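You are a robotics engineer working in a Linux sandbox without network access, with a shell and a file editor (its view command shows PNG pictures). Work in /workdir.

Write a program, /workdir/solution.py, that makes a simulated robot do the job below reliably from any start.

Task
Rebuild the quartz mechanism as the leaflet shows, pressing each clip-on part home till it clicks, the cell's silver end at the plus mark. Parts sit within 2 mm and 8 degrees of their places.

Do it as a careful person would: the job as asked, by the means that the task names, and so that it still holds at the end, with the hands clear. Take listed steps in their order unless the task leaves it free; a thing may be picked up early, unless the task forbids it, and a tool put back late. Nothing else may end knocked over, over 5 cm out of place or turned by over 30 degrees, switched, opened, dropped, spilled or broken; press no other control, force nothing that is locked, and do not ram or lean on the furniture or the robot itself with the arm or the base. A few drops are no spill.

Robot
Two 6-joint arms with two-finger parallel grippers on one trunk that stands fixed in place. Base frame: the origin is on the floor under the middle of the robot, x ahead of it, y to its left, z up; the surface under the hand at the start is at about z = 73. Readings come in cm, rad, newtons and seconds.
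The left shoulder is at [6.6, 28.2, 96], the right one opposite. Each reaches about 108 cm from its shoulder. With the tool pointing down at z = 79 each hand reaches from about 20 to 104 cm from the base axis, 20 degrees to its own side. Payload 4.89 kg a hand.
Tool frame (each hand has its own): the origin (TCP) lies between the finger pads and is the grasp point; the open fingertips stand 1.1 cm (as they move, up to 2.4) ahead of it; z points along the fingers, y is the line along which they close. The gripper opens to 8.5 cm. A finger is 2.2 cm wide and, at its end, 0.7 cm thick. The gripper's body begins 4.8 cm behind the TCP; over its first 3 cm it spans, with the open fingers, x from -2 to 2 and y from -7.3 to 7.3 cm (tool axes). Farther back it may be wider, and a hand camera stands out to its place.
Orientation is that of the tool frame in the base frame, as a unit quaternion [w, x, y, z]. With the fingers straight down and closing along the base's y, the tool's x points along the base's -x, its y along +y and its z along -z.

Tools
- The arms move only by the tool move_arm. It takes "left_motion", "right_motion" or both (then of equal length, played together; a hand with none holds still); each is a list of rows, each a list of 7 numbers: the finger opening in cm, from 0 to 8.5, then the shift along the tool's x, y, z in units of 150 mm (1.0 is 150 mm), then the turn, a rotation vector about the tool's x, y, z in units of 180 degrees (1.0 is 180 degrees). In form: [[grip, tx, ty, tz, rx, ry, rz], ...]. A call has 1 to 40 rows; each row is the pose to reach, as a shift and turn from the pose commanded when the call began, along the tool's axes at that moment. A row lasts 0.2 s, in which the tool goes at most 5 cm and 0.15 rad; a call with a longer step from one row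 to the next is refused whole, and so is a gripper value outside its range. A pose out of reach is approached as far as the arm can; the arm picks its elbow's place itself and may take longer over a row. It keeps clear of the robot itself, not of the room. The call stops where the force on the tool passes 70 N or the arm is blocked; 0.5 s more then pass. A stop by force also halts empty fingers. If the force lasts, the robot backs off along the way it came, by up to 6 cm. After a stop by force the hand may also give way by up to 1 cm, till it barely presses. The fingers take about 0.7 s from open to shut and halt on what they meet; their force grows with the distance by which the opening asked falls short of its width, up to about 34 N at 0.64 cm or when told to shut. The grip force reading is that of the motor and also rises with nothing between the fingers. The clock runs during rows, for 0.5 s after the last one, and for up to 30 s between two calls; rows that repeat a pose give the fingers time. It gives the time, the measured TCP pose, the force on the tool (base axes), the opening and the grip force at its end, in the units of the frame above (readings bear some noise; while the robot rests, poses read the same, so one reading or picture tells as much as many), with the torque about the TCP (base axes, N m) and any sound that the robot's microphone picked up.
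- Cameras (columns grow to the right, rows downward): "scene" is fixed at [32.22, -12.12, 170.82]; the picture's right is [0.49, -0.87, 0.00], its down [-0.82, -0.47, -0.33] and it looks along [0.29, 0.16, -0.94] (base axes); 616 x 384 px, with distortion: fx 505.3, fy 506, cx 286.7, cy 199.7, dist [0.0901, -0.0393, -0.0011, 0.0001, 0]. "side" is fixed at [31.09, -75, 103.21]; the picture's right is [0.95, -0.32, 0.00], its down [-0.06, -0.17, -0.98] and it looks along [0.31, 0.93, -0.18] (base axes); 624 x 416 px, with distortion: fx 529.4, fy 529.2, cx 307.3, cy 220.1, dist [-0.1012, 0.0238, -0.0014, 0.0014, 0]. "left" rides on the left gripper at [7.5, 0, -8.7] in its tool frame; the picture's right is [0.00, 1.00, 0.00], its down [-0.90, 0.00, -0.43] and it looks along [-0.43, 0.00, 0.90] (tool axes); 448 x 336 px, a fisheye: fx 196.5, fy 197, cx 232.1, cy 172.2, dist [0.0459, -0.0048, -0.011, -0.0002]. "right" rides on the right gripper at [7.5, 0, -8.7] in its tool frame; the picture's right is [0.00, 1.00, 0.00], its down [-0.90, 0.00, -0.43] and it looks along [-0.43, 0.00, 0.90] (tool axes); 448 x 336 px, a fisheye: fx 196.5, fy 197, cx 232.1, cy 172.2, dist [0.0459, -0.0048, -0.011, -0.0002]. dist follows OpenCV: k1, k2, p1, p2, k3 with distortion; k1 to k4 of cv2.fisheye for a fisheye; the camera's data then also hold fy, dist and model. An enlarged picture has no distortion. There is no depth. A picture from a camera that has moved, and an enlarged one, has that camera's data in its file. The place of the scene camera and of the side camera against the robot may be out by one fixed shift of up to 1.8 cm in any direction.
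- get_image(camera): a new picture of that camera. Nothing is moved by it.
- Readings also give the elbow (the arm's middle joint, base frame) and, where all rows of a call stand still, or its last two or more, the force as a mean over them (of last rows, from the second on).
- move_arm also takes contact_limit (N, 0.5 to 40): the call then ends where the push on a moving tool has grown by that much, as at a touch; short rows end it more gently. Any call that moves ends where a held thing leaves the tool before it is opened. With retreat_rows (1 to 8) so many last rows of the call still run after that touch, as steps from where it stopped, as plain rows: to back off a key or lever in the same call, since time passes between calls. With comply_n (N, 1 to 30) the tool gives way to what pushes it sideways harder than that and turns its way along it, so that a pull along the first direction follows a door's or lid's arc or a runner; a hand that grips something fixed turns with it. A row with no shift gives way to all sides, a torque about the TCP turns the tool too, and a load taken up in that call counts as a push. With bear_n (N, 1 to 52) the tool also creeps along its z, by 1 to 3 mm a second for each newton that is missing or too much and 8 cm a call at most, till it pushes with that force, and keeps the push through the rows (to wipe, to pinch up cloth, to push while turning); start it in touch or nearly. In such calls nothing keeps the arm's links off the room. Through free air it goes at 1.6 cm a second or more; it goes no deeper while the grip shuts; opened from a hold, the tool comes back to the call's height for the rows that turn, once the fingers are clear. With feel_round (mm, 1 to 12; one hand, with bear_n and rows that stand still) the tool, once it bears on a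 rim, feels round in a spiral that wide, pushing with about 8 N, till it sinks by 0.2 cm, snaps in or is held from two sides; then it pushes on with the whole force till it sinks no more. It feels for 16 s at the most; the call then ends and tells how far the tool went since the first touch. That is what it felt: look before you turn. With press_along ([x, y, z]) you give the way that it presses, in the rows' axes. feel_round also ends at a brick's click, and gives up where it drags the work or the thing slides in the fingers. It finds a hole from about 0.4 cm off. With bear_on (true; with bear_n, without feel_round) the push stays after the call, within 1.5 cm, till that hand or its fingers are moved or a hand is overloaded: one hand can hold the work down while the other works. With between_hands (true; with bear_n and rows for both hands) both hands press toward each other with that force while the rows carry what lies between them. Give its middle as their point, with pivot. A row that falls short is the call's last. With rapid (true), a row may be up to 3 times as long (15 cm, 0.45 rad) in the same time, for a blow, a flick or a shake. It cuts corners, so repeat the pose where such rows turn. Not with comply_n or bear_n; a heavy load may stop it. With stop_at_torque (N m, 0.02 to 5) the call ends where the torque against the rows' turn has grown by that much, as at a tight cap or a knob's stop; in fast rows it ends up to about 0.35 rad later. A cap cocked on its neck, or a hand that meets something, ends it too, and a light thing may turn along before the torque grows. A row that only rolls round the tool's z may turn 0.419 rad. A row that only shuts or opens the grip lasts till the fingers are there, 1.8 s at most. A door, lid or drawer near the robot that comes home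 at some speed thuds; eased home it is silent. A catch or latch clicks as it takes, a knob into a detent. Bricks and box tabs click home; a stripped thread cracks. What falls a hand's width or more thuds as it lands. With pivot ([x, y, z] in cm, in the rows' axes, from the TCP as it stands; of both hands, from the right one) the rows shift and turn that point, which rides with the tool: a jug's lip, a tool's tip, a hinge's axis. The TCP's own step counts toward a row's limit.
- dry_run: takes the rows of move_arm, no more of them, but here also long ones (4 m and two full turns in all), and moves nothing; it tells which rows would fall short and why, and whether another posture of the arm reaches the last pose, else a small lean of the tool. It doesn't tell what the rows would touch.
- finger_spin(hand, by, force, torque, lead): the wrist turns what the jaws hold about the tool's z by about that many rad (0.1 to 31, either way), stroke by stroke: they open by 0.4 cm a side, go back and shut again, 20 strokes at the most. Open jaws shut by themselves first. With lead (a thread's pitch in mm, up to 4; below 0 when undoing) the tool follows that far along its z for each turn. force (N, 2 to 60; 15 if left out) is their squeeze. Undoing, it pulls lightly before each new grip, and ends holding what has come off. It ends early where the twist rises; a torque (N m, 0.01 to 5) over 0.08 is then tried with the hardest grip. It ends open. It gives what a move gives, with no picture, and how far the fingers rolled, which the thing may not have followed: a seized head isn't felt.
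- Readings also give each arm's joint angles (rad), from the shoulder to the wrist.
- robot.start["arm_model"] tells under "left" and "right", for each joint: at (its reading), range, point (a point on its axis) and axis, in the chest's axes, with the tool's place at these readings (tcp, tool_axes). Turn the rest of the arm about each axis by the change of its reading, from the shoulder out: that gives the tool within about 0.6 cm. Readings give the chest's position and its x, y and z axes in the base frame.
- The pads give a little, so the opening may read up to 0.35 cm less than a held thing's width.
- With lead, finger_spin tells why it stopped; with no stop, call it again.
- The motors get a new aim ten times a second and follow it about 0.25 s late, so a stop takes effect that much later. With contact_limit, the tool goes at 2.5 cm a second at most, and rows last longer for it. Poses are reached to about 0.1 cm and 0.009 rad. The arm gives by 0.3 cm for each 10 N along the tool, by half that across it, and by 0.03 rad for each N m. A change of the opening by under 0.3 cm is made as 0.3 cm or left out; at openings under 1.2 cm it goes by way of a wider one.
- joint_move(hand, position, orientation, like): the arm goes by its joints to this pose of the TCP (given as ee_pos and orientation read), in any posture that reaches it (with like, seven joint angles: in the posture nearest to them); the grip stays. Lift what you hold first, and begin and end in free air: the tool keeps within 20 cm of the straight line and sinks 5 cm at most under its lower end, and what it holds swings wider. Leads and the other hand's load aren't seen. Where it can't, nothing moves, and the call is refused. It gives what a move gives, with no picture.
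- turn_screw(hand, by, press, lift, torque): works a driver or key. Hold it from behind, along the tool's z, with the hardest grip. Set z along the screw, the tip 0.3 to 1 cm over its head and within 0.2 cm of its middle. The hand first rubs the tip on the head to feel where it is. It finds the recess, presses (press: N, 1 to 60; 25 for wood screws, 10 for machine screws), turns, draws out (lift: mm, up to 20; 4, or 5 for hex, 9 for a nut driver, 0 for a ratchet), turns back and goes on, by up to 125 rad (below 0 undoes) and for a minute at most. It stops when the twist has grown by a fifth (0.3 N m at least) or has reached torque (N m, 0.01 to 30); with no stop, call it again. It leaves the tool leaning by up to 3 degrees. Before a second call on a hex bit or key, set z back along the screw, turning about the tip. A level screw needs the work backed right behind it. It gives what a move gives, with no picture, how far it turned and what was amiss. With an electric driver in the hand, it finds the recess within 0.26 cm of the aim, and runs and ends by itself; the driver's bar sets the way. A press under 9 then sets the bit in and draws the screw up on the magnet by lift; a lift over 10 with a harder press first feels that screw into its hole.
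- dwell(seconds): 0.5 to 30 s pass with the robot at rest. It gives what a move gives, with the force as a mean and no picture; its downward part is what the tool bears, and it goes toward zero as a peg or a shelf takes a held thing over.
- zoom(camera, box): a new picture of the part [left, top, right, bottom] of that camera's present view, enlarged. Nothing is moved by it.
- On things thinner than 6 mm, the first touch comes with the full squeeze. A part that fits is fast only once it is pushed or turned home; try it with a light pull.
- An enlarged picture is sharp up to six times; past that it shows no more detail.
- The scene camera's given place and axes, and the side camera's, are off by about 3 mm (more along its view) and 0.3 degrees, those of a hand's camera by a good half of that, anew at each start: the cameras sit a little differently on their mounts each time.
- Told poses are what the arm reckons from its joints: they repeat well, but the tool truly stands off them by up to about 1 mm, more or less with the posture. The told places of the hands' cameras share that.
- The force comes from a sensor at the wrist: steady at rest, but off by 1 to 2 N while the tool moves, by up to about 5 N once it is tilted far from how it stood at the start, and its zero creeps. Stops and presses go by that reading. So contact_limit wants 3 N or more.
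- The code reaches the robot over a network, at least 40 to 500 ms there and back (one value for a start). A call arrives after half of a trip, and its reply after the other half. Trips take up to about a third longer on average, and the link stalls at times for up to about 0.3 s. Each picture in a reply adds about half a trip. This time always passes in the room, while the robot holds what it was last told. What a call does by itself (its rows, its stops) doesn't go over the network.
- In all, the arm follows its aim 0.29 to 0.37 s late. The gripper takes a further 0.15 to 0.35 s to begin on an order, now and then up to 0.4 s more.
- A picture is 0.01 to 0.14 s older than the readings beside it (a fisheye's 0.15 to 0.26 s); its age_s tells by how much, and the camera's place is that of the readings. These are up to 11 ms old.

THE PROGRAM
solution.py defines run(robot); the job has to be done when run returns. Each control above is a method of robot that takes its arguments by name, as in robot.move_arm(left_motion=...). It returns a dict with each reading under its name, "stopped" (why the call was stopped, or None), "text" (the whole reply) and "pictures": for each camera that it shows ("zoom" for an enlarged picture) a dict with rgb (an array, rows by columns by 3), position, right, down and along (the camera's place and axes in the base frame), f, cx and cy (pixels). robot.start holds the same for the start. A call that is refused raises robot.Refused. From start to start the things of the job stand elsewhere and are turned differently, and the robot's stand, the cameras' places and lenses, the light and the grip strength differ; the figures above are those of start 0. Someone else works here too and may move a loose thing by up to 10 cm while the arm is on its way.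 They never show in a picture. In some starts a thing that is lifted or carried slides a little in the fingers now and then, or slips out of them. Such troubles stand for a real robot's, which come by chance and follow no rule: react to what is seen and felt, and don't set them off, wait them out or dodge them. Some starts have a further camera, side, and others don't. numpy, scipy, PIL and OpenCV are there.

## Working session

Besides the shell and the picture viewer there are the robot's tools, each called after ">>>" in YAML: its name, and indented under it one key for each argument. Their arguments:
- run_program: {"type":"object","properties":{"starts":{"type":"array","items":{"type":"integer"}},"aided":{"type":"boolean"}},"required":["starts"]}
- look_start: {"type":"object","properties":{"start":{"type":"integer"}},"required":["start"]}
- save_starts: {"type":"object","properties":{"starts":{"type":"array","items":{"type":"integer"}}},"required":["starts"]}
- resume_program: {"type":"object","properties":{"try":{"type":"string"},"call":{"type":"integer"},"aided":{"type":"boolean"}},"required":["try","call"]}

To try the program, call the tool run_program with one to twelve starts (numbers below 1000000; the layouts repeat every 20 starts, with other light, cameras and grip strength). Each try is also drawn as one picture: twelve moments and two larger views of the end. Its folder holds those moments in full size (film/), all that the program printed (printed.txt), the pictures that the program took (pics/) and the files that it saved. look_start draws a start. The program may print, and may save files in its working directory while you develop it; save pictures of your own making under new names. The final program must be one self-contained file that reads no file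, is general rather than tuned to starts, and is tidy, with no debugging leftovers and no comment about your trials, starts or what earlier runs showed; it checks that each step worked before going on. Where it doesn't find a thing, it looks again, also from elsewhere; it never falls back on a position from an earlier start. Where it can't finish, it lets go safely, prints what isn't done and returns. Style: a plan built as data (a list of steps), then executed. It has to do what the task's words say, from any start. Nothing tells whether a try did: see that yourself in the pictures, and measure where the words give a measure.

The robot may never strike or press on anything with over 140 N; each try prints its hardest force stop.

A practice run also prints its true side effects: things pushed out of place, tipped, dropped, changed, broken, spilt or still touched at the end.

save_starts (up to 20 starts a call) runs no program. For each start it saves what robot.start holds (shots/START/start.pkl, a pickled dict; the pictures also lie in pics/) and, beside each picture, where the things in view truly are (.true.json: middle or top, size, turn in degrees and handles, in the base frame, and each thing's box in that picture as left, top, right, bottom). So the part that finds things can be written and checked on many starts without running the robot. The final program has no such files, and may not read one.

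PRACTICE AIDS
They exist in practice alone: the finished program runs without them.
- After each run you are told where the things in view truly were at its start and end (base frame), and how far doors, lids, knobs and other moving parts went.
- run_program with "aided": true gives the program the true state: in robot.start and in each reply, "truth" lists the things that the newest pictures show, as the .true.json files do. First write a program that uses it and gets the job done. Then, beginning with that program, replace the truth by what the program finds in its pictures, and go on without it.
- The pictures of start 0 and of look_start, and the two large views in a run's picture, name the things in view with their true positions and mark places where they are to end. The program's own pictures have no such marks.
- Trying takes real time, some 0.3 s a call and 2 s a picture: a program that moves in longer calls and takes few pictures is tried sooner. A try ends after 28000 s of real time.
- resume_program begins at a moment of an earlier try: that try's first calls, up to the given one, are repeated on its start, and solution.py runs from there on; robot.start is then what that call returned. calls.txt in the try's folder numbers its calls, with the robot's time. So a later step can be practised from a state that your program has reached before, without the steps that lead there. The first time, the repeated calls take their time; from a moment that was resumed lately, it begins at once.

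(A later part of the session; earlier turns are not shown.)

>>> run_program:
  starts: [68,69,80,81,82,83,84,85,86,87,88,89]

```text
start 68: the program ran to its end; ended at 731 s after 460 calls; force stops 0; side effects: none; picture: runs/056_start68/film.png
truly, at the start (base frame, cm): stator plate middle [67.3, -17.0, 75.0], turned -85.0 degrees; copper coil middle [59.9, -7.5, 75.5], turned -85.0 degrees; rotor middle [54.4, 1.4, 73.9], turned 51.0 degrees; white gear middle [50.9, 33.9, 73.8], turned 176.0 degrees; yellow gear middle [43.5, 4.3, 73.7], turned -105.0 degrees; blue gear middle [68.3, 30.9, 75.5], turned -102.0 degrees; red gear middle [66.0, 20.1, 75.4], turned -102.0 degrees; green gear middle [61.7, 26.7, 75.4], turned -102.0 degrees; circuit card middle [60.2, -12.7, 74.9], turned -85.0 degrees; bridge plate middle [66.1, -9.4, 75.0], turned -85.0 degrees; gold contact middle [61.0, -18.3, 74.9], turned -85.0 degrees; silver contact middle [61.4, -22.6, 74.9], turned -85.0 degrees; smoky cover middle [45.3, -21.5, 74.1], turned 66.0 degrees; setting wheel middle [74.7, -3.9, 73.6], turned 23.0 degrees; hanger plate middle [67.4, -22.1, 75.0], turned -85.0 degrees; red cell middle [55.0, -16.9, 74.7], turned 76.0 degrees
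truly, at the end (base frame, cm): stator plate middle [62.5, 10.9, 74.6], turned -90.0 degrees; copper coil middle [62.5, 11.6, 75.2], turned -90.0 degrees; rotor middle [61.5, 10.4, 75.4], turned 105.0 degrees; white gear middle [62.7, 9.4, 75.6], turned 134.0 degrees; yellow gear middle [61.7, 8.0, 75.7], turned -33.0 degrees; blue gear middle [62.8, 6.7, 75.8], turned -75.0 degrees; red gear middle [61.5, 5.4, 75.9], turned -60.0 degrees; green gear middle [63.7, 4.8, 75.9], turned -176.0 degrees; circuit card middle [64.5, 8.4, 75.5], turned -90.0 degrees; bridge plate middle [62.0, 7.1, 76.6], turned -90.0 degrees; gold contact middle [67.4, 5.1, 75.4], turned -90.0 degrees; silver contact middle [67.4, 10.4, 75.4], turned -91.0 degrees; smoky cover middle [62.2, 7.7, 76.0], turned -90.0 degrees; setting wheel middle [63.7, 4.8, 77.7], turned 3.0 degrees; hanger plate middle [70.4, 7.7, 74.6], turned -90.0 degrees; red cell middle [67.4, 7.7, 75.8], turned -90.0 degrees
insert (bridge plate): the bridge plate does not go in
The mechanism is rebuilt.
sim time 730.5 cpu 56

start 69: the program ran to its end; ended at 867 s after 463 calls; force stops 0; side effects: none; picture: runs/056_start69/film.png
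truly, at the start (base frame, cm): stator plate middle [56.8, -10.9, 75.0], turned -88.0 degrees; copper coil middle [50.0, -1.0, 75.5], turned -88.0 degrees; rotor middle [63.7, 17.3, 73.9], turned -75.0 degrees; white gear middle [39.3, 4.4, 73.8], turned 105.0 degrees; yellow gear middle [65.7, 23.5, 73.7], turned -74.0 degrees; blue gear middle [64.4, 37.3, 75.5], turned -103.0 degrees; red gear middle [61.8, 26.6, 75.4], turned -103.0 degrees; green gear middle [57.6, 33.2, 75.4], turned -103.0 degrees; circuit card middle [50.0, -6.2, 74.9], turned -88.0 degrees; bridge plate middle [56.0, -3.2, 75.0], turned -88.0 degrees; gold contact middle [50.4, -11.8, 74.9], turned -88.0 degrees; silver contact middle [50.5, -16.1, 74.9], turned -88.0 degrees; smoky cover middle [39.6, 18.6, 74.1], turned 20.0 degrees; setting wheel middle [42.9, -1.6, 74.6], turned -52.0 degrees; hanger plate middle [56.6, -15.9, 75.0], turned -88.0 degrees; red cell middle [43.8, 9.0, 73.7], turned -173.0 degrees
truly, at the end (base frame, cm): stator plate middle [52.6, 15.9, 74.6], turned -89.0 degrees; copper coil middle [52.6, 16.6, 75.2], turned -89.0 degrees; rotor middle [51.5, 15.4, 75.4], turned -31.0 degrees; white gear middle [52.7, 14.4, 75.6], turned -110.0 degrees; yellow gear middle [51.7, 13.0, 75.7], turned -30.0 degrees; blue gear middle [52.7, 11.7, 75.8], turned -83.0 degrees; red gear middle [51.4, 10.4, 75.9], turned -76.0 degrees; green gear middle [53.7, 9.9, 75.9], turned 171.0 degrees; circuit card middle [54.5, 13.4, 75.5], turned -90.0 degrees; bridge plate middle [52.0, 12.1, 76.6], turned -90.0 degrees; gold contact middle [57.4, 10.1, 75.4], turned -90.0 degrees; silver contact middle [57.4, 15.4, 75.4], turned -90.0 degrees; smoky cover middle [52.2, 12.7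, 76.0], turned -90.0 degrees; setting wheel middle [53.7, 9.8, 77.7], turned -13.0 degrees; hanger plate middle [60.4, 12.7, 74.6], turned -90.0 degrees; red cell middle [57.4, 12.7, 75.8], turned -90.0 degrees
examine (white gear): stopped in row 1 (left hand): the held thing left the tool; the commanded pose is now the measured one
examine (smoky cover): stopped in row 6 (left hand): the held thing left the tool; the commanded pose is now the measured one
The mechanism is rebuilt.
sim time 866.6 cpu 82

start 80: the program ran to its end; ended at 782 s after 434 calls; force stops 0; side effects: none; picture: runs/056_start80/film.png
truly, at the start (base frame, cm): stator plate middle [68.3, -16.7, 75.0], turned -89.0 degrees; copper coil middle [61.8, -6.7, 75.5], turned -89.0 degrees; rotor middle [56.8, 2.9, 73.9], turned -164.0 degrees; white gear middle [57.9, -0.3, 73.8], turned 29.0 degrees; yellow gear middle [67.0, 23.9, 73.7], turned 88.0 degrees; blue gear middle [55.5, 31.6, 75.5], turned -72.0 degrees; red gear middle [58.9, 21.1, 75.4], turned -72.0 degrees; green gear middle [51.9, 24.6, 75.4], turned -72.0 degrees; circuit card middle [61.6, -11.9, 74.9], turned -89.0 degrees; bridge plate middle [67.7, -9.0, 75.0], turned -89.0 degrees; gold contact middle [61.9, -17.5, 74.9], turned -89.0 degrees; silver contact middle [62.0, -21.8, 74.9], turned -89.0 degrees; smoky cover middle [50.6, 6.2, 74.1], turned -99.0 degrees; setting wheel middle [81.7, -17.5, 73.6], turned 29.0 degrees; hanger plate middle [68.1, -21.8, 75.0], turned -89.0 degrees; red cell middle [42.0, 6.0, 73.7], turned -36.0 degrees
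truly, at the end (base frame, cm): stator plate middle [62.7, 10.9, 74.6], turned -90.0 degrees; copper coil middle [62.7, 11.7, 75.2], turned -90.0 degrees; rotor middle [61.6, 10.4, 75.4], turned -119.0 degrees; white gear middle [62.8, 9.4, 75.6], turned -60.0 degrees; yellow gear middle [61.8, 8.0, 75.7], turned 128.0 degrees; blue gear middle [62.9, 6.7, 75.8], turned -37.0 degrees; red gear middle [61.5, 5.5, 75.9], turned -34.0 degrees; green gear middle [63.8, 4.8, 75.9], turned -141.0 degrees; circuit card middle [64.6, 8.4, 75.5], turned -90.0 degrees; bridge plate middle [62.0, 7.1, 76.6], turned -90.0 degrees; gold contact middle [67.4, 5.1, 75.4], turned -90.0 degrees; silver contact middle [67.4, 10.4, 75.4], turned -90.0 degrees; smoky cover middle [62.3, 7.7, 76.0], turned -90.0 degrees; setting wheel middle [63.7, 4.8, 77.7], turned -1.0 degrees; hanger plate middle [70.5, 7.7, 74.6], turned -90.0 degrees; red cell middle [67.4, 7.7, 75.8], turned -90.0 degrees
The mechanism is rebuilt.
sim time 781.4 cpu 54

start 81: the program ran to its end; ended at 693 s after 433 calls; force stops 0; side effects: none; picture: runs/056_start81/film.png
truly, at the start (base frame, cm): stator plate middle [59.0, -20.4, 75.0], turned -83.0 degrees; copper coil middle [51.4, -11.0, 75.5], turned -83.0 degrees; rotor middle [34.6, -2.2, 73.9], turned 129.0 degrees; white gear middle [38.4, 17.0, 73.8], turned 54.0 degrees; yellow gear middle [58.3, 18.9, 73.7], turned 177.0 degrees; blue gear middle [52.4, 28.8, 75.5], turned -90.0 degrees; red gear middle [52.4, 17.8, 75.4], turned -90.0 degrees; green gear middle [46.8, 23.3, 75.4], turned -90.0 degrees; circuit card middle [51.8, -16.2, 74.9], turned -83.0 degrees; bridge plate middle [57.6, -12.7, 75.0],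 turned -83.0 degrees; gold contact middle [52.7, -21.8, 74.9], turned -83.0 degrees; silver contact middle [53.2, -26.1, 74.9], turned -83.0 degrees; smoky cover middle [42.3, 37.5, 74.1], turned 173.0 degrees; setting wheel middle [36.7, -26.9, 73.6], turned -72.0 degrees; hanger plate middle [59.2, -25.4, 75.0], turned -83.0 degrees; red cell middle [35.7, -10.0, 73.7], turned -31.0 degrees
truly, at the end (base frame, cm): stator plate middle [52.5, 5.9, 74.6], turned -90.0 degrees; copper coil middle [52.5, 6.7, 75.2], turned -90.0 degrees; rotor middle [51.5, 5.4, 75.4], turned 130.0 degrees; white gear middle [52.7, 4.4, 75.6], turned 30.0 degrees; yellow gear middle [51.7, 3.0, 75.7], turned -130.0 degrees; blue gear middle [52.8, 1.7, 75.8], turned -60.0 degrees; red gear middle [51.5, 0.4, 75.9], turned -49.0 degrees; green gear middle [53.7, -0.2, 75.9], turned -146.0 degrees; circuit card middle [54.5, 3.4, 75.5], turned -90.0 degrees; bridge plate middle [52.0, 2.1, 76.6], turned -90.0 degrees; gold contact middle [57.4, 0.1, 75.4], turned -90.0 degrees; silver contact middle [57.4, 5.4, 75.4], turned -90.0 degrees; smoky cover middle [52.2, 2.7, 76.0], turned -90.0 degrees; setting wheel middle [53.7, -0.2, 77.7], turned -72.0 degrees; hanger plate middle [60.4, 2.7, 74.6], turned -90.0 degrees; red cell middle [57.4, 2.7, 75.8], turned -90.0 degrees
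The mechanism is rebuilt.
sim time 692.6 cpu 55

start 82: the program ran to its end; ended at 758 s after 463 calls; force stops 0; side effects: none; picture: runs/056_start82/film.png
truly, at the start (base frame, cm): stator plate middle [53.0, -21.4, 75.0], turned -89.0 degrees; copper coil middle [46.4, -11.4, 75.5], turned -89.0 degrees; rotor middle [44.8, -3.9, 73.9], turned -10.0 degrees; white gear middle [37.0, 10.5, 73.8], turned -54.0 degrees; yellow gear middle [60.9, 26.9, 73.7], turned -63.0 degrees; blue gear middle [46.6, 29.5, 75.5], turned -91.0 degrees; red gear middle [46.5, 18.5, 75.4], turned -91.0 degrees; green gear middle [41.0, 24.0, 75.4], turned -91.0 degrees; circuit card middle [46.2, -16.6, 74.9], turned -89.0 degrees; bridge plate middle [52.3, -13.7, 75.0], turned -89.0 degrees; gold contact middle [46.6, -22.2, 74.9], turned -89.0 degrees; silver contact middle [46.7, -26.5, 74.9], turned -89.0 degrees; smoky cover middle [34.7, -1.8, 74.1], turned -90.0 degrees; setting wheel middle [59.9, -8.2, 73.6], turned 77.0 degrees; hanger plate middle [52.8, -26.5, 75.0], turned -89.0 degrees; red cell middle [33.8, -20.9, 73.7], turned -44.0 degrees
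truly, at the end (base frame, cm): stator plate middle [52.5, 5.9, 74.6], turned -90.0 degrees; copper coil middle [52.5, 6.6, 75.2], turned -90.0 degrees; rotor middle [51.5, 5.4, 75.4], turned 12.0 degrees; white gear middle [52.7, 4.4, 75.6], turned -137.0 degrees; yellow gear middle [51.7, 3.0, 75.7], turned -33.0 degrees; blue gear middle [52.8, 1.8, 75.8], turned -62.0 degrees; red gear middle [51.5, 0.4, 75.9], turned -41.0 degrees; green gear middle [53.7, -0.2, 75.9], turned -147.0 degrees; circuit card middle [54.5, 3.4, 75.5], turned -90.0 degrees; bridge plate middle [52.0, 2.1, 76.6], turned -90.0 degrees; gold contact middle [57.4, 0.1, 75.4], turned -90.0 degrees; silver contact middle [57.4, 5.4, 75.4], turned -90.0 degrees; smoky cover middle [52.2, 2.7, 76.0], turned -90.0 degrees; setting wheel middle [53.7, -0.2, 77.7], turned 57.0 degrees; hanger plate middle [60.4, 2.7, 74.6], turned -90.0 degrees; red cell middle [57.4, 2.7, 75.8], turned -90.0 degrees
examine (yellow gear): stopped in row 11 (left hand): the held thing left the tool; the commanded pose is now the measured one
take (red gear): stopped in row 3 (left hand): the held thing left the tool; the commanded pose is now the measured one
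The mechanism is rebuilt.
sim time 758.0 cpu 80

start 83: the program ran to its end; ended at 1207 s after 596 calls; force stops 0; side effects: none; picture: runs/056_start83/film.png
truly, at the start (base frame, cm): stator plate middle [71.8, -19.5, 75.0], turned -101.0 degrees; copper coil middle [67.4, -8.4, 75.5], turned -101.0 degrees; rotor middle [53.1, 20.8, 73.9], turned 33.0 degrees; white gear middle [74.7, 2.7, 73.8], turned -53.0 degrees; yellow gear middle [68.2, 26.7, 73.7], turned 118.0 degrees; blue gear middle [62.4, 28.8, 75.5], turned -90.0 degrees; red gear middle [62.4, 17.8, 75.4], turned -90.0 degrees; green gear middle [56.8, 23.3, 75.4], turned -90.0 degrees; circuit card middle [66.2, -13.4, 74.9], turned -101.0 degrees; bridge plate middle [72.8, -11.8, 75.0], turned -101.0 degrees; gold contact middle [65.4, -19.0, 74.9], turned -101.0 degrees; silver contact middle [64.6, -23.2, 74.9], turned -101.0 degrees; smoky cover middle [47.7, -10.4, 74.1], turned 177.0 degrees; setting wheel middle [44.5, 9.7, 73.6], turned -17.0 degrees; hanger plate middle [70.6, -24.4, 75.0], turned -101.0 degrees; red cell middle [61.9, -27.5, 74.3], turned 91.0 degrees
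truly, at the end (base frame, cm): stator plate middle [62.6, 5.9, 74.6], turned -90.0 degrees; copper coil middle [62.6, 6.6, 75.2], turned -90.0 degrees; rotor middle [61.6, 5.4, 75.4], turned 81.0 degrees; white gear middle [62.8, 4.4, 75.6], turned -90.0 degrees; yellow gear middle [61.8, 3.0, 75.7], turned 150.0 degrees; blue gear middle [62.8, 1.7, 75.8], turned -60.0 degrees; red gear middle [61.5, 0.4, 75.9], turned -49.0 degrees; green gear middle [63.7, -0.2, 75.9], turned -149.0 degrees; circuit card middle [64.6, 3.4, 75.5], turned -90.0 degrees; bridge plate middle [62.0, 2.1, 76.6], turned -90.0 degrees; gold contact middle [67.4, 0.1, 75.4], turned -90.0 degrees; silver contact middle [67.4, 5.4, 75.4], turned -90.0 degrees; smoky cover middle [62.3, 2.7, 76.0], turned -90.0 degrees; setting wheel middle [63.7, -0.2, 77.7], turned -57.0 degrees; hanger plate middle [70.5, 2.7, 74.6], turned -90.0 degrees; red cell middle [67.4, 2.7, 75.8], turned -90.0 degrees
examine (circuit card): stopped in row 16 (right hand): the held thing left the tool; the commanded pose is now the measured one
take (circuit card): stopped in row 7 (right hand): the held thing left the tool; the commanded pose is now the measured one
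take (circuit card): the fingers missed the circuit card
take (circuit card): stopped in row 3 (right hand): the held thing left the tool; the commanded pose is now the measured one
The mechanism is rebuilt.
sim time 1207.0 cpu 244

start 84: the program ran to its end; ended at 837 s after 456 calls; force stops 0; side effects: none; picture: runs/056_start84/film.png
truly, at the start (base frame, cm): stator plate middle [57.1, -16.6, 75.0], turned -83.0 degrees; copper coil middle [49.5, -7.3, 75.5], turned -83.0 degrees; rotor middle [61.9, 9.6, 73.9], turned 100.0 degrees; white gear middle [64.4, 20.3, 73.8], turned 177.0 degrees; yellow gear middle [31.7, 10.0, 73.7], turned -169.0 degrees; blue gear middle [55.8, 39.4, 75.5], turned -81.0 degrees; red gear middle [57.6, 28.5, 75.4], turned -81.0 degrees; green gear middle [51.2, 33.1, 75.4], turned -81.0 degrees; circuit card middle [49.9, -12.5, 74.9], turned -83.0 degrees; bridge plate middle [55.7, -8.9, 75.0], turned -83.0 degrees; gold contact middle [50.8, -18.1, 74.9], turned -83.0 degrees; silver contact middle [51.3, -22.3, 74.9], turned -83.0 degrees; smoky cover middle [39.2, 20.9, 74.1], turned -54.0 degrees; setting wheel middle [38.9, -0.4, 73.6], turned 146.0 degrees; hanger plate middle [57.4, -21.6, 75.0], turned -83.0 degrees; red cell middle [34.7, -16.6, 73.7], turned 45.0 degrees
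truly, at the end (base frame, cm): stator plate middle [52.5, 10.8, 74.6], turned -90.0 degrees; copper coil middle [52.5, 11.6, 75.2], turned -90.0 degrees; rotor middle [51.5, 10.4, 75.4], turned 152.0 degrees; white gear middle [52.7, 9.4, 75.6], turned 151.0 degrees; yellow gear middle [51.7, 8.0, 75.7], turned 5.0 degrees; blue gear middle [52.7, 6.7, 75.8], turned -60.0 degrees; red gear middle [51.4, 5.4, 75.9], turned -50.0 degrees; green gear middle [53.7, 4.8, 75.9], turned -162.0 degrees; circuit card middle [54.5, 8.4, 75.5], turned -90.0 degrees; bridge plate middle [52.0, 7.1, 76.6], turned -90.0 degrees; gold contact middle [57.4, 5.1, 75.4], turned -90.0 degrees; silver contact middle [57.4, 10.4, 75.4], turned -90.0 degrees; smoky cover middle [52.2, 7.7, 76.0], turned -90.0 degrees; setting wheel middle [53.7, 4.8, 77.7], turned -174.0 degrees; hanger plate middle [60.4, 7.7, 74.6], turned -90.0 degrees; red cell middle [57.4, 7.7, 75.8], turned -90.0 degrees
take (yellow gear): the fingers missed the yellow gear
The mechanism is rebuilt.
sim time 837.3 cpu 82

start 85: the program ran to its end; ended at 754 s after 443 calls; force stops 0; side effects: none; picture: runs/056_start85/film.png
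truly, at the start (base frame, cm): stator plate middle [77.6, -17.0, 75.0], turned -93.0 degrees; copper coil middle [71.7, -6.5, 75.5], turned -93.0 degrees; rotor middle [78.2, 23.6, 73.9], turned 102.0 degrees; white gear middle [67.1, -1.0, 73.8], turned -62.0 degrees; yellow gear middle [72.3, 34.1, 74.7], turned 178.0 degrees; blue gear middle [68.9, 38.7, 75.5], turned -76.0 degrees; red gear middle [71.6, 28.0, 75.4], turned -76.0 degrees; green gear middle [64.8, 32.0, 75.4], turned -76.0 degrees; circuit card middle [71.2, -11.7, 74.9], turned -93.0 degrees; bridge plate middle [77.5, -9.2, 75.0], turned -93.0 degrees; gold contact middle [71.1, -17.4, 74.9], turned -93.0 degrees; silver contact middle [70.9, -21.6, 74.9], turned -93.0 degrees; smoky cover middle [58.6, 12.7, 74.1], turned 137.0 degrees; setting wheel middle [59.0, 3.8, 73.6], turned 108.0 degrees; hanger plate middle [77.0, -22.0, 75.0], turned -93.0 degrees; red cell middle [64.0, -14.7, 74.7], turned 11.0 degrees
truly, at the end (base frame, cm): stator plate middle [72.5, 10.9, 74.6], turned -90.0 degrees; copper coil middle [72.5, 11.6, 75.2], turned -89.0 degrees; rotor middle [71.5, 10.4, 75.4], turned 154.0 degrees; white gear middle [72.7, 9.4, 75.6], turned -67.0 degrees; yellow gear middle [71.7, 8.0, 75.7], turned -151.0 degrees; blue gear middle [72.8, 6.7, 75.8], turned -56.0 degrees; red gear middle [71.5, 5.4, 75.9], turned -41.0 degrees; green gear middle [73.7, 4.8, 75.9], turned -144.0 degrees; circuit card middle [74.5, 8.4, 75.5], turned -90.0 degrees; bridge plate middle [72.0, 7.1, 76.6], turned -90.0 degrees; gold contact middle [77.4, 5.1, 75.4], turned -90.0 degrees; silver contact middle [77.4, 10.4, 75.4], turned -90.0 degrees; smoky cover middle [72.2, 7.7, 76.0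], turned -90.0 degrees; setting wheel middle [73.7, 4.8, 77.7], turned 127.0 degrees; hanger plate middle [80.4, 7.7, 74.6], turned -90.0 degrees; red cell middle [77.4, 7.7, 75.8], turned -90.0 degrees
The mechanism is rebuilt.
sim time 753.8 cpu 55

start 86: the program ran to its end; ended at 707 s after 431 calls; force stops 0; side effects: none; picture: runs/056_start86/film.png
truly, at the start (base frame, cm): stator plate middle [65.2, -17.7, 75.0], turned -87.0 degrees; copper coil middle [58.2, -8.0, 75.5], turned -87.0 degrees; rotor middle [73.6, 0.9, 73.9], turned 68.0 degrees; white gear middle [59.3, 40.5, 73.8], turned 121.0 degrees; yellow gear middle [70.5, 18.5, 73.7], turned -74.0 degrees; blue gear middle [71.2, 38.0, 75.5], turned -91.0 degrees; red gear middle [71.1, 27.0, 75.4], turned -91.0 degrees; green gear middle [65.6, 32.6, 75.4], turned -91.0 degrees; circuit card middle [58.3, -13.2, 74.9], turned -87.0 degrees; bridge plate middle [64.3, -10.0, 75.0], turned -87.0 degrees; gold contact middle [58.8, -18.8, 74.9], turned -87.0 degrees; silver contact middle [59.1, -23.0, 74.9], turned -87.0 degrees; smoky cover middle [52.0, 20.7, 74.1], turned 157.0 degrees; setting wheel middle [75.0, -17.0, 73.6], turned -88.0 degrees; hanger plate middle [65.2, -22.8, 75.0], turned -87.0 degrees; red cell middle [46.6, -5.8, 73.7], turned 124.0 degrees
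truly, at the end (base frame, cm): stator plate middle [62.6, 10.9, 74.6], turned -90.0 degrees; copper coil middle [62.6, 11.7, 75.2], turned -90.0 degrees; rotor middle [61.5, 10.4, 75.4], turned 93.0 degrees; white gear middle [62.7, 9.4, 75.6], turned 72.0 degrees; yellow gear middle [61.7, 8.0, 75.7], turned -28.0 degrees; blue gear middle [62.8, 6.8, 75.8], turned -72.0 degrees; red gear middle [61.5, 5.4, 75.9], turned -61.0 degrees; green gear middle [63.7, 4.8, 75.9], turned -161.0 degrees; circuit card middle [64.5, 8.4, 75.5], turned -90.0 degrees; bridge plate middle [62.0, 7.1, 76.6], turned -90.0 degrees; gold contact middle [67.4, 5.1, 75.4], turned -90.0 degrees; silver contact middle [67.4, 10.4, 75.4], turned -90.0 degrees; smoky cover middle [62.2, 7.7, 76.0], turned -90.0 degrees; setting wheel middle [63.7, 4.8, 77.7], turned -99.0 degrees; hanger plate middle [70.4, 7.7, 74.6], turned -90.0 degrees; red cell middle [67.4, 7.7, 75.8], turned -90.0 degrees
The mechanism is rebuilt.
sim time 707.2 cpu 53

start 87: the program ran to its end; ended at 869 s after 507 calls; force stops 0; side effects: none; picture: runs/056_start87/film.png
truly, at the start (base frame, cm): stator plate middle [73.3, -19.3, 75.0], turned -102.0 degrees; copper coil middle [69.2, -8.1, 75.5], turned -102.0 degrees; rotor middle [65.9, 0.1, 73.9], turned -76.0 degrees; white gear middle [72.7, 34.1, 73.8], turned 29.0 degrees; yellow gear middle [83.3, 13.5, 73.7], turned 100.0 degrees; blue gear middle [72.4, 28.8, 75.5], turned -90.0 degrees; red gear middle [72.4, 17.8, 75.4], turned -90.0 degrees; green gear middle [66.8, 23.3, 75.4], turned -90.0 degrees; circuit card middle [67.8, -13.1, 74.9], turned -102.0 degrees; bridge plate middle [74.5, -11.7, 75.0],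 turned -102.0 degrees; gold contact middle [66.9, -18.6, 74.9], turned -102.0 degrees; silver contact middle [65.9, -22.8, 74.9], turned -102.0 degrees; smoky cover middle [60.4, 7.1, 74.1], turned 17.0 degrees; setting wheel middle [55.0, -27.7, 73.6], turned -27.0 degrees; hanger plate middle [71.9, -24.2, 75.0], turned -102.0 degrees; red cell middle [70.2, -30.4, 73.7], turned -46.0 degrees
truly, at the end (base frame, cm): stator plate middle [72.6, 5.9, 74.6], turned -89.0 degrees; copper coil middle [72.6, 6.6, 75.2], turned -90.0 degrees; rotor middle [71.5, 5.4, 75.4], turned -70.0 degrees; white gear middle [72.7, 4.4, 75.6], turned 0.0 degrees; yellow gear middle [71.7, 3.0, 75.7], turned 18.0 degrees; blue gear middle [72.8, 1.7, 75.8], turned -60.0 degrees; red gear middle [71.4, 0.4, 75.9], turned -50.0 degrees; green gear middle [73.7, -0.2, 75.9], turned -160.0 degrees; circuit card middle [74.5, 3.4, 75.5], turned -90.0 degrees; bridge plate middle [72.0, 2.1, 76.6], turned -90.0 degrees; gold contact middle [77.4, 0.1, 75.4], turned -90.0 degrees; silver contact middle [77.4, 5.4, 75.4], turned -91.0 degrees; smoky cover middle [72.2, 2.7, 76.0], turned -90.0 degrees; setting wheel middle [73.7, -0.2, 77.7], turned -26.0 degrees; hanger plate middle [80.4, 2.7, 74.6], turned -90.0 degrees; red cell middle [77.4, 2.7, 75.8], turned -90.0 degrees
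examine (stator plate): stopped in row 3 (right hand): the held thing left the tool; the commanded pose is now the measured one
examine (yellow gear): stopped in row 11 (left hand): the held thing left the tool; the commanded pose is now the measured one
The mechanism is rebuilt.
sim time 868.8 cpu 135

start 88: the program ran to its end; ended at 758 s after 454 calls; force stops 0; side effects: none; picture: runs/056_start88/film.png
truly, at the start (base frame, cm): stator plate middle [67.3, -17.0, 75.0], turned -85.0 degrees; copper coil middle [59.9, -7.5, 75.5], turned -85.0 degrees; rotor middle [54.4, 1.4, 73.9], turned 51.0 degrees; white gear middle [50.9, 33.9, 73.8], turned 176.0 degrees; yellow gear middle [43.5, 4.3, 73.7], turned -105.0 degrees; blue gear middle [68.3, 30.9, 75.5], turned -102.0 degrees; red gear middle [66.0, 20.1, 75.4], turned -102.0 degrees; green gear middle [61.7, 26.7, 75.4], turned -102.0 degrees; circuit card middle [60.2, -12.7, 74.9], turned -85.0 degrees; bridge plate middle [66.1, -9.4, 75.0], turned -85.0 degrees; gold contact middle [61.0, -18.3, 74.9], turned -85.0 degrees; silver contact middle [61.4, -22.6, 74.9], turned -85.0 degrees; smoky cover middle [45.3, -21.5, 74.1], turned 66.0 degrees; setting wheel middle [74.7, -3.9, 73.6], turned 23.0 degrees; hanger plate middle [67.4, -22.1, 75.0], turned -85.0 degrees; red cell middle [55.0, -16.9, 74.7], turned 76.0 degrees
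truly, at the end (base frame, cm): stator plate middle [62.6, 10.9, 74.6], turned -89.0 degrees; copper coil middle [62.6, 11.6, 75.2], turned -90.0 degrees; rotor middle [61.5, 10.4, 75.4], turned 107.0 degrees; white gear middle [62.7, 9.4, 75.6], turned 133.0 degrees; yellow gear middle [61.7, 8.0, 75.7], turned -33.0 degrees; blue gear middle [62.8, 6.7, 75.8], turned -75.0 degrees; red gear middle [61.5, 5.4, 75.9], turned -62.0 degrees; green gear middle [63.7, 4.9, 75.9], turned -176.0 degrees; circuit card middle [64.5, 8.4, 75.5], turned -90.0 degrees; bridge plate middle [62.0, 7.1, 76.6], turned -90.0 degrees; gold contact middle [67.4, 5.1, 75.4], turned -90.0 degrees; silver contact middle [67.4, 10.4, 75.4], turned -90.0 degrees; smoky cover middle [62.2, 7.7, 76.0], turned -90.0 degrees; setting wheel middle [63.7, 4.8, 77.7], turned -18.0 degrees; hanger plate middle [70.4, 7.7, 74.6], turned -90.0 degrees; red cell middle [67.4, 7.7, 75.8], turned -90.0 degrees
The mechanism is rebuilt.
sim time 757.5 cpu 63

start 89: the program ran to its end; ended at 749 s after 450 calls; force stops 0; side effects: none; picture: runs/056_start89/film.png
truly, at the start (base frame, cm): stator plate middle [56.8, -10.9, 75.0], turned -88.0 degrees; copper coil middle [50.0, -1.0, 75.5], turned -88.0 degrees; rotor middle [63.7, 17.3, 73.9], turned -75.0 degrees; white gear middle [39.3, 4.4, 73.8], turned 105.0 degrees; yellow gear middle [65.7, 23.5, 73.7], turned -74.0 degrees; blue gear middle [64.4, 37.3, 75.5], turned -103.0 degrees; red gear middle [61.8, 26.6, 75.4], turned -103.0 degrees; green gear middle [57.6, 33.2, 75.4], turned -103.0 degrees; circuit card middle [50.0, -6.2, 74.9], turned -88.0 degrees; bridge plate middle [56.0, -3.2, 75.0],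 turned -88.0 degrees; gold contact middle [50.4, -11.8, 74.9], turned -88.0 degrees; silver contact middle [50.5, -16.1, 74.9], turned -88.0 degrees; smoky cover middle [39.6, 18.6, 74.1], turned 20.0 degrees; setting wheel middle [42.9, -1.6, 74.6], turned -52.0 degrees; hanger plate middle [56.6, -15.9, 75.0], turned -88.0 degrees; red cell middle [43.8, 9.0, 73.7], turned -173.0 degrees
truly, at the end (base frame, cm): stator plate middle [52.6, 15.9, 74.6], turned -90.0 degrees; copper coil middle [52.6, 16.6, 75.2], turned -90.0 degrees; rotor middle [51.6, 15.4, 75.4], turned -30.0 degrees; white gear middle [52.8, 14.4, 75.6], turned 110.0 degrees; yellow gear middle [51.8, 13.0, 75.7], turned -30.0 degrees; blue gear middle [52.9, 11.7, 75.8], turned -82.0 degrees; red gear middle [51.6, 10.4, 75.9], turned -76.0 degrees; green gear middle [53.8, 9.8, 75.9], turned 177.0 degrees; circuit card middle [54.6, 13.4, 75.5], turned -90.0 degrees; bridge plate middle [52.0, 12.1, 76.6], turned -90.0 degrees; gold contact middle [57.4, 10.1, 75.4], turned -90.0 degrees; silver contact middle [57.4, 15.4, 75.4], turned -90.0 degrees; smoky cover middle [52.3, 12.7, 76.0], turned -90.0 degrees; setting wheel middle [53.7, 9.8, 77.7], turned -14.0 degrees; hanger plate middle [60.5, 12.7, 74.6], turned -90.0 degrees; red cell middle [57.4, 12.7, 75.8], turned -90.0 degrees
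The mechanism is rebuilt.
sim time 749.3 cpu 63
```

```bash
cd /workdir && cat src/head.py src/a_geometry.py src/d_hand.py src/e_parts.py
```

```text
"""Rebuilds the quartz mechanism, part by part, in the order of its leaflet.

The hand cameras find the parts by colour, then measure them by fitting edge models: where each
lies, how it sits in the fingers and where its seat is. The last millimetres go by feel.
"""

import re
from collections import Counter, namedtuple
from itertools import chain, product

import cv2
import numpy as np
from numpy.linalg import inv, norm
from scipy.spatial import ConvexHull, KDTree
from scipy.spatial.transform import Rotation
# ---------------------------------------------------------------- geometry

UP = np.array([0, 0, 1.0])


def pose(x=0.0, y=0.0, z=0.0, yaw=0.0):
    """A 4 x 4 pose: a turn about z, then a shift."""
    c, s = np.cos(yaw), np.sin(yaw)
    return np.array([[c, -s, 0, x], [s, c, 0, y], [0, 0, 1, z], [0, 0, 0, 1.0]])


def twist(shift=(0, 0, 0), turn=(0, 0, 0)):
    """A pose from a shift and a rotation vector."""
    T = np.eye(4)
    T[:3, :3] = Rotation.from_rotvec(turn).as_matrix()
    T[:3, 3] = shift
    return T


def untwist(T):
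    """The shift and the rotation vector of a pose, as six numbers."""
    return np.concatenate([T[:3, 3], Rotation.from_matrix(T[:3, :3]).as_rotvec()])


def carry(T, points):
    return np.asarray(points, float) @ T[:3, :3].T + T[:3, 3]


def about(point, turn):
    """A turn about a point."""
    return twist(point, turn) @ twist(-np.asarray(point, float))


def plumbed(T, axis, point):
    """The pose, turned about a point so that an axis points straight up."""
    return about(point, unit(np.cross(axis, UP)) * np.arccos(np.clip(axis[2], -1, 1))) @ T


def above(T, height):
    return pose(z=max(height - T[2, 3], 0)) @ T


def yaw_of(T):
    return np.arctan2(T[1, 0], T[0, 0])


def wrap(angle, period=2 * np.pi):
    return (angle + period / 2) % period - period / 2


def unit(v):
    return v / (np.linalg.norm(v, axis=-1, keepdims=True) + 1e-12)


def cross2(a, b):
    return a[..., 0] * b[..., 1] - a[..., 1] * b[..., 0]


def lattice(*spans, step):
    """Points that fill a box, given as the two ends along each axis."""
    lines = [np.linspace(a, b, 1 + int(np.ceil((b - a) / step))) for a, b in spans]
    return np.stack(np.meshgrid(*lines), axis=-1).reshape(-1, len(spans))


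def line_edge(a, b, step):
    """Points and tangents along a straight edge, its ends left out."""
    a, b = np.asarray(a, float), np.asarray(b, float)
    n = max(1, int(np.linalg.norm(b - a) / step + 0.3))
    along = (np.arange(n)[:, None] + 0.7) / (n + 0.4)
    return np.hstack([a + along * (b - a), np.tile(unit(b - a), (n, 1))])


def ring_edge(x, y, r, z, step):
    """Points and tangents round a level circle."""
    a = np.linspace(0, 2 * np.pi, max(8, int(2 * np.pi * r / step + 0.3)), endpoint=False)
    c, s = np.cos(a), np.sin(a)
    return np.column_stack([x + r * c, y + r * s, z + 0 * a, -s, c, 0 * a])


def within_layer(points, eye, z0, z1):
    """The ends, in plan, of each line of sight's stretch between two heights."""
    way = eye - points
    rise = np.where(np.abs(way[:, 2]) < 1e-9, 1e-9, way[:, 2])
    t = np.sort([(z0 - points[:, 2]) / rise, (z1 - points[:, 2]) / rise], axis=0).clip(0, 1)
    a, b = (points[:, :2] + k[:, None] * way[:, :2] for k in t)
    return a, b, t[1] > t[0]


SKIN = 0.012


class Prism:
    """An upright prism. Its outline runs anticlockwise; holes are (x, y, r)."""

    def __init__(self, outline, z0, z1, holes=(), foot=True):
        self.outline, self.z0, self.z1 = np.array(outline, float), z0, z1
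        self.holes, self.foot = holes, foot
        self.sides = np.roll(self.outline, -1, axis=0) - self.outline
        inward = unit(self.sides)[:, ::-1] * [-1, 1]
        self.core = self.outline + SKIN * (inward + np.roll(inward, 1, axis=0))

    def edges(self, eye, step):
        face = self.z1 if eye[2] > self.z0 else self.z0
        found = [ring_edge(x, y, r, face, step) for x, y, r in self.holes]
        for a, side in zip(self.outline, self.sides):
            for z in (self.z0, self.z1) if self.foot and self.z1 > self.z0 else (face,):
                found.append(line_edge([*a, z], [*(a + side), z], step))
            if self.z1 - self.z0 > 0.35:
                found.append(line_edge([*a, self.z0], [*a, self.z1], step))
        return np.vstack(found)

    def crest(self, step):
        return np.vstack([np.linspace([*a, self.z1], [*(a + side), self.z1], 2 + int(norm(side) / step))
                          for a, side in zip(self.outline, self.sides)])

    def face(self, step):
        points = lattice(*zip(self.outline.min(axis=0), self.outline.max(axis=0)), (self.z1, self.z1), step=step)
        return points[self.covers(points) & (self.z1 > self.z0)]

    def covers(self, plan):
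        """Which of these points in plan lie inside the outline."""
        p, q = self.core, np.roll(self.core, -1, axis=0)
        x, y = plan[:, :1], plan[:, 1:2]
        at = p[:, 0] + (y - p[:, 1]) * (q[:, 0] - p[:, 0]) / (q[:, 1] - p[:, 1] + 1e-12)
        return (((p[:, 1] > y) != (q[:, 1] > y)) & (x < at)).sum(axis=1) % 2 == 1

    def hides(self, points, eye):
        if self.z1 <= self.z0:
            return np.zeros(len(points), bool)
        a, b, met = within_layer(points, eye, self.z0 + SKIN, self.z1 - SKIN)
        met &= (np.maximum(a, b) > self.core.min(axis=0)).all(axis=1)
        met &= (np.minimum(a, b) < self.core.max(axis=0)).all(axis=1)
        a, b = a[met, None], b[met, None]
        p, q = self.core, np.roll(self.core, -1, axis=0)
        crossed = ((cross2(b - a, p - a) * cross2(b - a, q - a) < 0)
                   & (cross2(q - p, a - p) * cross2(q - p, b - p) < 0))
        met[met] = crossed.any(axis=1) | self.covers(a[:, 0])
        return met


def box(x0, x1, y0, y1, z0, z1, **more):
    return Prism([(x0, y0), (x1, y0), (x1, y1), (x0, y1)], z0, z1, **more)


class Post:
    """An upright cylinder, or a cone if its top has another radius; rims: which are seen."""

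    def __init__(self, x, y, r, z0, z1, top=None, bore=None, rims=(0, 1)):
        self.at, self.r, self.z0, self.z1 = np.array([x, y], float), r, z0, z1
        self.top, self.bore, self.rims = top or r, bore, rims

    def edges(self, eye, step):
        ends = [(self.r, self.z0), (self.top, self.z1)]
        found = [ring_edge(*self.at, *ends[k], step) for k in self.rims]
        if self.bore:
            found.append(ring_edge(*self.at, self.bore, self.z1, step))
        way = eye[:2] - self.at
        r_at_eye = self.r + (self.top - self.r) * (eye[2] - self.z0) / (self.z1 - self.z0)
        if np.hypot(*way) > 1.2 * abs(r_at_eye):
            for sign in (-1, 1):
                a = np.arctan2(way[1], way[0]) + sign * np.arccos(r_at_eye / np.hypot(*way))
                out = np.array([np.cos(a), np.sin(a)])
                found.append(line_edge(*([*(self.at + r * out), z] for r, z in ends), step))
        return np.vstack(found or [np.zeros((0, 6))])

    def crest(self, step):
        return np.vstack([ring_edge(*self.at, self.r + (self.top - self.r) * share,
                                    self.z0 + (self.z1 - self.z0) * share, step)[:, :3]
                          for share in np.linspace(0, 1, 2 + int((self.z1 - self.z0) / 0.5))])

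    def face(self, step):
        points = lattice((-self.top, self.top), (-self.top, self.top), (0, 0), step=step)
        return points[norm(points, axis=1) < self.top] + (*self.at, self.z1)

    def hides(self, points, eye):
        a, b, met = within_layer(points, eye, self.z0 + SKIN, self.z1 - SKIN)
        t = (((self.at - a) * (b - a)).sum(axis=1) / (((b - a) ** 2).sum(axis=1) + 1e-12)).clip(0, 1)
        gap = np.linalg.norm(a + t[:, None] * (b - a) - self.at, axis=1)
        return met & (gap < min(self.r, self.top) - SKIN)


class Turned:
    """A solid in a pose of its own."""

    def __init__(self, solid, T):
        self.solid, self.T = solid, T

    def edges(self, eye, step):
        found = self.solid.edges(carry(inv(self.T), eye), step)
        return np.hstack([carry(self.T, found[:, :3]), found[:, 3:] @ self.T[:3, :3].T])

    def crest(self, step):
        return carry(self.T, self.solid.crest(step))

    def face(self, step):
        return carry(self.T, self.solid.face(step))

    def hides(self, points, eye):
        return self.solid.hides(carry(inv(self.T), points), carry(inv(self.T), eye))


class Lines:
    """Straight edges that hide nothing."""

    def __init__(self, ends):
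        self.ends = ends

    def edges(self, eye, step):
        return np.vstack([line_edge(a, b, step) for a, b in self.ends])

    def hides(self, points, eye):
        return np.zeros(len(points), bool)


def hidden(points, eye, things):
    """Which points the things, given as (solids, pose), hide from the eye."""
    out = np.zeros(len(points), bool)
    for solids, T in things:
        back = inv(T)
        local, local_eye = carry(back, points), carry(back, eye)
        for solid in solids:
            out |= solid.hides(local, local_eye)
    return out
# ---------------------------------------------------------------- one arm and its camera

TABLE, SHOULDER = 73.0, 96.0


class Trouble(Exception):
    """A step that did not work out."""


def camera_pose(picture):
    axes = np.column_stack([picture["right"], picture["down"], picture["along"]])
    return twist(picture["position"], Rotation.from_matrix(axes).as_rotvec())


class Hand:
    """Poses are those of the upright hand frame: `at` as measured, `aim` as commanded."""

    def __init__(self, robot, side):
        self.robot, self.side, self.sign = robot, side, 1 if side == "left" else -1
        self.grip, self.idle, self.clicked = 8.5, np.zeros(3), False
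        self.read(robot.start)
        self.aim = self.at
        self.lens = robot.start["pictures"][side]
        self.mount = inv(self.at) @ camera_pose(self.lens)
        self.pivot = np.array(robot.start["arm_model"][side]["point"][0][:2])

    def read(self, reply):
        w, x, y, z = reply[self.side + "_orientation"]
        self.at = twist(reply[self.side + "_ee_pos"], Rotation.from_quat([x, y, z, w]).as_rotvec()) @ UPRIGHT
        self.gap = max(reply[self.side + "_finger_gap"], 0.0)
        self.force = np.array(reply.get(self.side + "_mean force", reply[self.side + "_contact_force"])) - self.idle

    def send(self, poses, **options):
        """One call through these poses. Tells why it was stopped, if it was."""
        steps = [untwist(UPRIGHT @ inv(self.aim) @ T @ UPRIGHT) for T in poses]
        rows = [[float(v) for v in (self.grip, *step[:3] / 15, *step[3:] / np.pi)] for step in steps]
        reply = self.robot.move_arm(**{self.side + "_motion": rows}, **options)
        self.read(reply)
        for sound in re.findall("snap|click|pop", "".join(re.findall("(?m)^heard.*", reply["text"].lower()))):
            self.clicked = sound != "pop"
        self.aim = self.at if reply["stopped"] else poses[-1]
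        if self.grip and "left the tool" in (reply["stopped"] or ""):
            self.grip = min(self.grip + 0.4, 8.5)
        return reply["stopped"]

    def posture(self, T):
        """The wrist's turn at a pose, from the middle of its range, and its first joint as seen from the shoulder."""
        x, y, z = carry(T, (0, 0, 24.2)) - (*self.pivot, SHOULDER)
        pan = np.arctan2(y, x) + self.sign * np.arcsin(min(13.4 / np.hypot(x, y), 1))
        c, s = np.cos(pan), np.sin(pan)
        link = unit(np.array([[0, 0, c], [0, 0, s], [-c, -s, 0]]) @ T[:3, 2])
        joint = (x, y, z) - 10 * link
        return np.arctan2(link @ T[:3, 1], -link @ T[:3, 0]), (joint[:2] @ (c, s), joint[2])

    def twist_of(self, T):
        return self.posture(T)[0]

    def reaches(self, T):
        """Whether the arm can come to a pose along the hand's axis, with its wrist well over the table."""
        (turn, (near, height)), (_, joint) = self.posture(T), self.posture(T @ pose(z=7))
        return (abs(turn) < 2.93 and SHOULDER + height > TABLE + 9
                and min(np.hypot(near, height), np.hypot(*joint)) > 21 and np.hypot(*joint) < 80.5)

    def line(self, start, end, step=4.5):
        """Poses along a straight line; the wrist turns through the middle of its range."""
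        turn = wrap(yaw_of(end) - yaw_of(start))
        if abs(turn) > 0.3 or norm(end[:3, 3] - start[:3, 3]) > 6:
            turn += 2 * np.pi * np.round((self.twist_of(end) - self.twist_of(start) - turn) / (2 * np.pi))
        shift = end[:3, 3] - start[:3, 3]
        lean = untwist(inv(start) @ pose(yaw=-turn) @ end)[3:]
        count = int(np.ceil(max(norm(shift) / step, (abs(turn) + norm(lean)) / 0.145, 1)))
        poses = []
        for share in np.arange(1, count + 1) / count:
            T = pose(yaw=share * turn) @ start @ twist(turn=share * lean)
            T[:3, 3] = start[:3, 3] + share * shift
            poses.append(T)
        return poses

    def go(self, *stations, grip=None, step=4.5, rest=0):
        """Through free air by way of these poses. At a rest the readings are taken as the truth."""
        self.grip = self.grip if grip is None else grip
        poses = [self.aim]
        for T in stations:
            poses += self.line(poses[-1], T, step) if not np.allclose(T, poses[-1]) else []
        poses = (poses[1:] or poses) + poses[-1:] * rest
        while poses:
            turned = [norm(untwist(inv(self.aim) @ T)[3:]) > 2.8 for T in poses[:40]] + [True]
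            batch, poses = poses[:turned.index(True)], poses[turned.index(True):]
            stopped = self.send(batch)
            if stopped or norm(self.at[:3, 3] - batch[-1][:3, 3]) > 0.8:
                self.aim = self.at
                raise Trouble(stopped or f"the {self.side} arm fell short")
        if rest:
            miss = untwist(inv(self.aim) @ self.at)
            trust = 1.0 if norm(miss[:3]) > 0.17 else 0.5
            self.aim = self.aim @ twist(trust * miss[:3], trust * miss[3:])
            self.idle, self.force = self.idle + self.force, np.zeros(3)

    def settle(self, T, within=0.08, **options):
        """To a pose in free air, once more if the arm comes to rest too far from it."""
        for _ in range(3):
            self.go(T, rest=2, **options)
            if norm(self.at[:3, 3] - T[:3, 3]) <= within:
                return

    def lower(self, T, limit=4.0):
        """Slowly to a pose, or till it touches. Tells whether it did."""
        return self.send(self.line(self.aim, T, 0.45), contact_limit=limit)

    def rise(self, height, rest=0):
        """Straight up, slowly at first."""
        slowly = self.line(self.aim, pose(z=0.6) @ self.aim, 0.3)
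        self.go(*slowly, pose(z=height) @ self.aim, step=2.0, rest=rest)

    def bear(self, force):
        """Leans on what it touches with about this force."""
        for _ in range(3):
            if force and self.force[2] < force - 1.5:
                self.send([pose(z=(self.force[2] - force) / 28) @ self.aim] * 3)

    def press(self, force):
        """Down in small steps till a click, or till the push reaches this force. Then it eases off."""
        start = self.at[2, 3]
        for _ in range(int(force / 5) + 3):
            if self.clicked or self.force[2] > force or self.at[2, 3] < start - 0.6:
                break
            if self.send([twist((*(0.012 * self.force[:2]), -0.25)) @ self.aim] * 3):
                break
        self.send(self.line(self.aim, twist(self.at[:3, 3] - self.aim[:3, 3] + (0, 0, 0.02)) @ self.aim) * 2)

    def fingers(self, grip):
        self.grip = grip
        self.send([self.aim] * 2)

    def let_go(self):
        """Opens just enough to leave a thing where it is."""
        held = self.gap
        for more in (0.4, 0.7, 1.2):
            self.fingers(min(max(held + more, 0.25 + more), 8.5))
            if self.gap > held + 0.15:
                return
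        raise Trouble(f"the {self.side} hand did not open")

    def holds(self, width):
        return self.grip <= width and max(width - 0.36, 0.06) < self.gap < width + 0.16

    def pixels(self, points):
        """Where points in the base frame lie in the whole fisheye picture."""
        seen, k = carry(inv(self.at @ self.mount), points), self.lens["dist"]
        off = norm(seen[..., :2], axis=-1, keepdims=True) + 1e-9
        angle = np.arctan2(off, seen[..., 2:])
        bent = angle * np.polyval([*k[::-1], 1], angle ** 2)
        return seen[..., :2] / off * bent * (self.lens["f"], self.lens["fy"]) + (self.lens["cx"], self.lens["cy"])

    def look(self, point, radius):
        """An enlarged picture of what lies within radius of the point."""
        size = np.array(self.lens["rgb"].shape[1::-1])
        distance = norm(np.asarray(point) - (self.at @ self.mount)[:3, 3])
        half = np.clip(self.lens["f"] * np.arctan(radius / distance), 30, 110)
        middle = np.clip(self.pixels(point), half, size - half)
        reply = self.robot.zoom(camera=self.side, box=[float(v) for v in (*middle - half, *middle + half)])
        view = View(reply["pictures"]["zoom"], self.at @ self.mount, [(finger_shape(self.gap), self.at)])
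        view.finger_row = view.project(carry(self.at, (PAD_HALF + 0.1, 0, -0.1 - tip_depth(self.gap))))[1]
        return view

    def calibrate(self):
        """Finds the camera's true place on its mount from the pads it sees. Tells whether it did."""
        view = self.look(carry(self.at, (0, 0, -0.8)), 2.3)
        view.shades = []
        way = unit(self.at[:3, 3] - view.eye)
        starts = [twist(far * way) @ self.at for far in np.arange(-1.2, 1.3, 0.2)]
        fits = [fit(pad_lines(self.gap + error), start.pose, [view], [0.5] * 3 + [0.003] * 3,
                    reaches=(8, 6, 4, 3, 2, 2), prior=self.at)
                for start in search(pad_lines(self.gap), starts, view, 1.2, slack=2)[:2]
                for error in np.arange(-0.08, 0.085, 0.01)]
        enough = max(best_of(fits).support - 0.03, 0.85)
        offsets = [untwist(inv(self.at) @ found.pose) for found in fits if found.support > enough]
        if offsets:
            self.mount = inv(twist(*np.mean(offsets, axis=0).reshape(2, 3))) @ self.mount
        return bool(offsets)
# ---------------------------------------------------------------- how each part is held and seated

def tips(x, y, z, heading, pitch=0.0, roll=0.0):
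    """A place for the point between the fingertips; heading is the camera's side, in degrees."""
    return pose(x, y, z, np.radians(heading)) @ twist(turn=np.radians([roll, pitch, 0]))


def hand_at(fingertips, gap):
    return fingertips @ pose(z=tip_depth(gap))


# seat: its place in the housing. grip: the fingertips in its own frame. width: between the pads.
# entry: how far over its seat it first meets its pins or slot. teeth: how many a round part has.
# push: where shut fingers can press it. clips: whether it clicks home. drop: how far over its seat
# it is let go. hang: how it turns between the pads. backed: the housing has to be held against it.
Part = namedtuple("Part", "seat grip width entry teeth push clips drop hang backed",
                  defaults=(None, None, False, 0.03, np.eye(4), False))


def gear(name, heading, teeth, hub):
    x, y, z = ARBORS[name]
    return Part(pose(x, y, z), tips(0, 0, hub, heading), 0.56, (3.4 if name == "green gear" else 1.8) - z, teeth)


def contact(side):
    return Part(pose(side * 2.692, 3.351), tips(0, 0.3, 1.36, -90), 0.128, 0.485, clips=True,
                push=tips(side * 0.33, 0, 1.8, -90), hang=about((0, 0, 1.55), (0, -side * 0.085, 0)))


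PARTS = {
    "stator plate": Part(pose(-3.9, -1.475), tips(0, 1.2, 0.195, -90, 25), 0.96, 0.81, drop=0.62),
    "rotor": gear("rotor", -50, 0, 0.68),
    "copper coil": Part(pose(-3.9, -1.475, 0.145), tips(0, 0.6, 0.45, -90), 1.0, 0.67),
    "circuit card": Part(pose(-0.7, 0.661), tips(2.15, 0, 0.85, 180), 0.166, 0.485, clips=True,
                         push=tips(0, 0.4, 1.85, 180)),
    "white gear": gear("white gear", -128, 40, 0.55),
    "yellow gear": gear("yellow gear", -52, 46, 0.55),
    "blue gear": gear("blue gear", -58, 43, 0.52),
    "green gear": gear("green gear", -160, 26, 0.28),
    "red gear": gear("red gear", -60, 49, 0.28),
    "bridge plate": Part(pose(*BRIDGE_MIDDLE, 1.935), tips(0.6, -1.2, -0.4, -90), 7.6, 0.43, clips=True,
                         push=tips(0.4, -0.2, 0.296, -90)),
    "silver contact": contact(-1),
    "gold contact": contact(1),
    "smoky cover": Part(pose(0, -1.8, RIM), tips(0, 0, 0.7, 0), 5.88, 0.71, clips=True, push=tips(0, 0, 2.1, -90)),
    "hanger plate": Part(pose(0, 5.397), tips(0, 0.8, -0.55, -90), 3.0, 0.6, clips=True, backed=True,
                         push=tips(0, 1.05, 0.135, -90)),
    "setting wheel": Part(pose(2.9, -0.337, 2.62), tips(0, 0, 0.2, -90), 1.5, 0.78, teeth=0, clips=True,
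                          push=tips(0, 0, 1.13, -90)),
    "red cell": Part(pose(0, 3.351, 0.6), tips(0, 0, 0.2, 0), 1.44, 0.9, clips=True, push=tips(0, 0, 1.44, -90)),
}
LOOSE = ["red cell", "yellow gear", "white gear", "setting wheel", "rotor", "smoky cover"]


def phases(name, T):
    """The pose, turned through the ways in which a gear's teeth may stand."""
    teeth = PARTS[name].teeth
    return [T @ pose(yaw=2 * np.pi * k / 5 / teeth) for k in range(5)] if teeth else [T]
```

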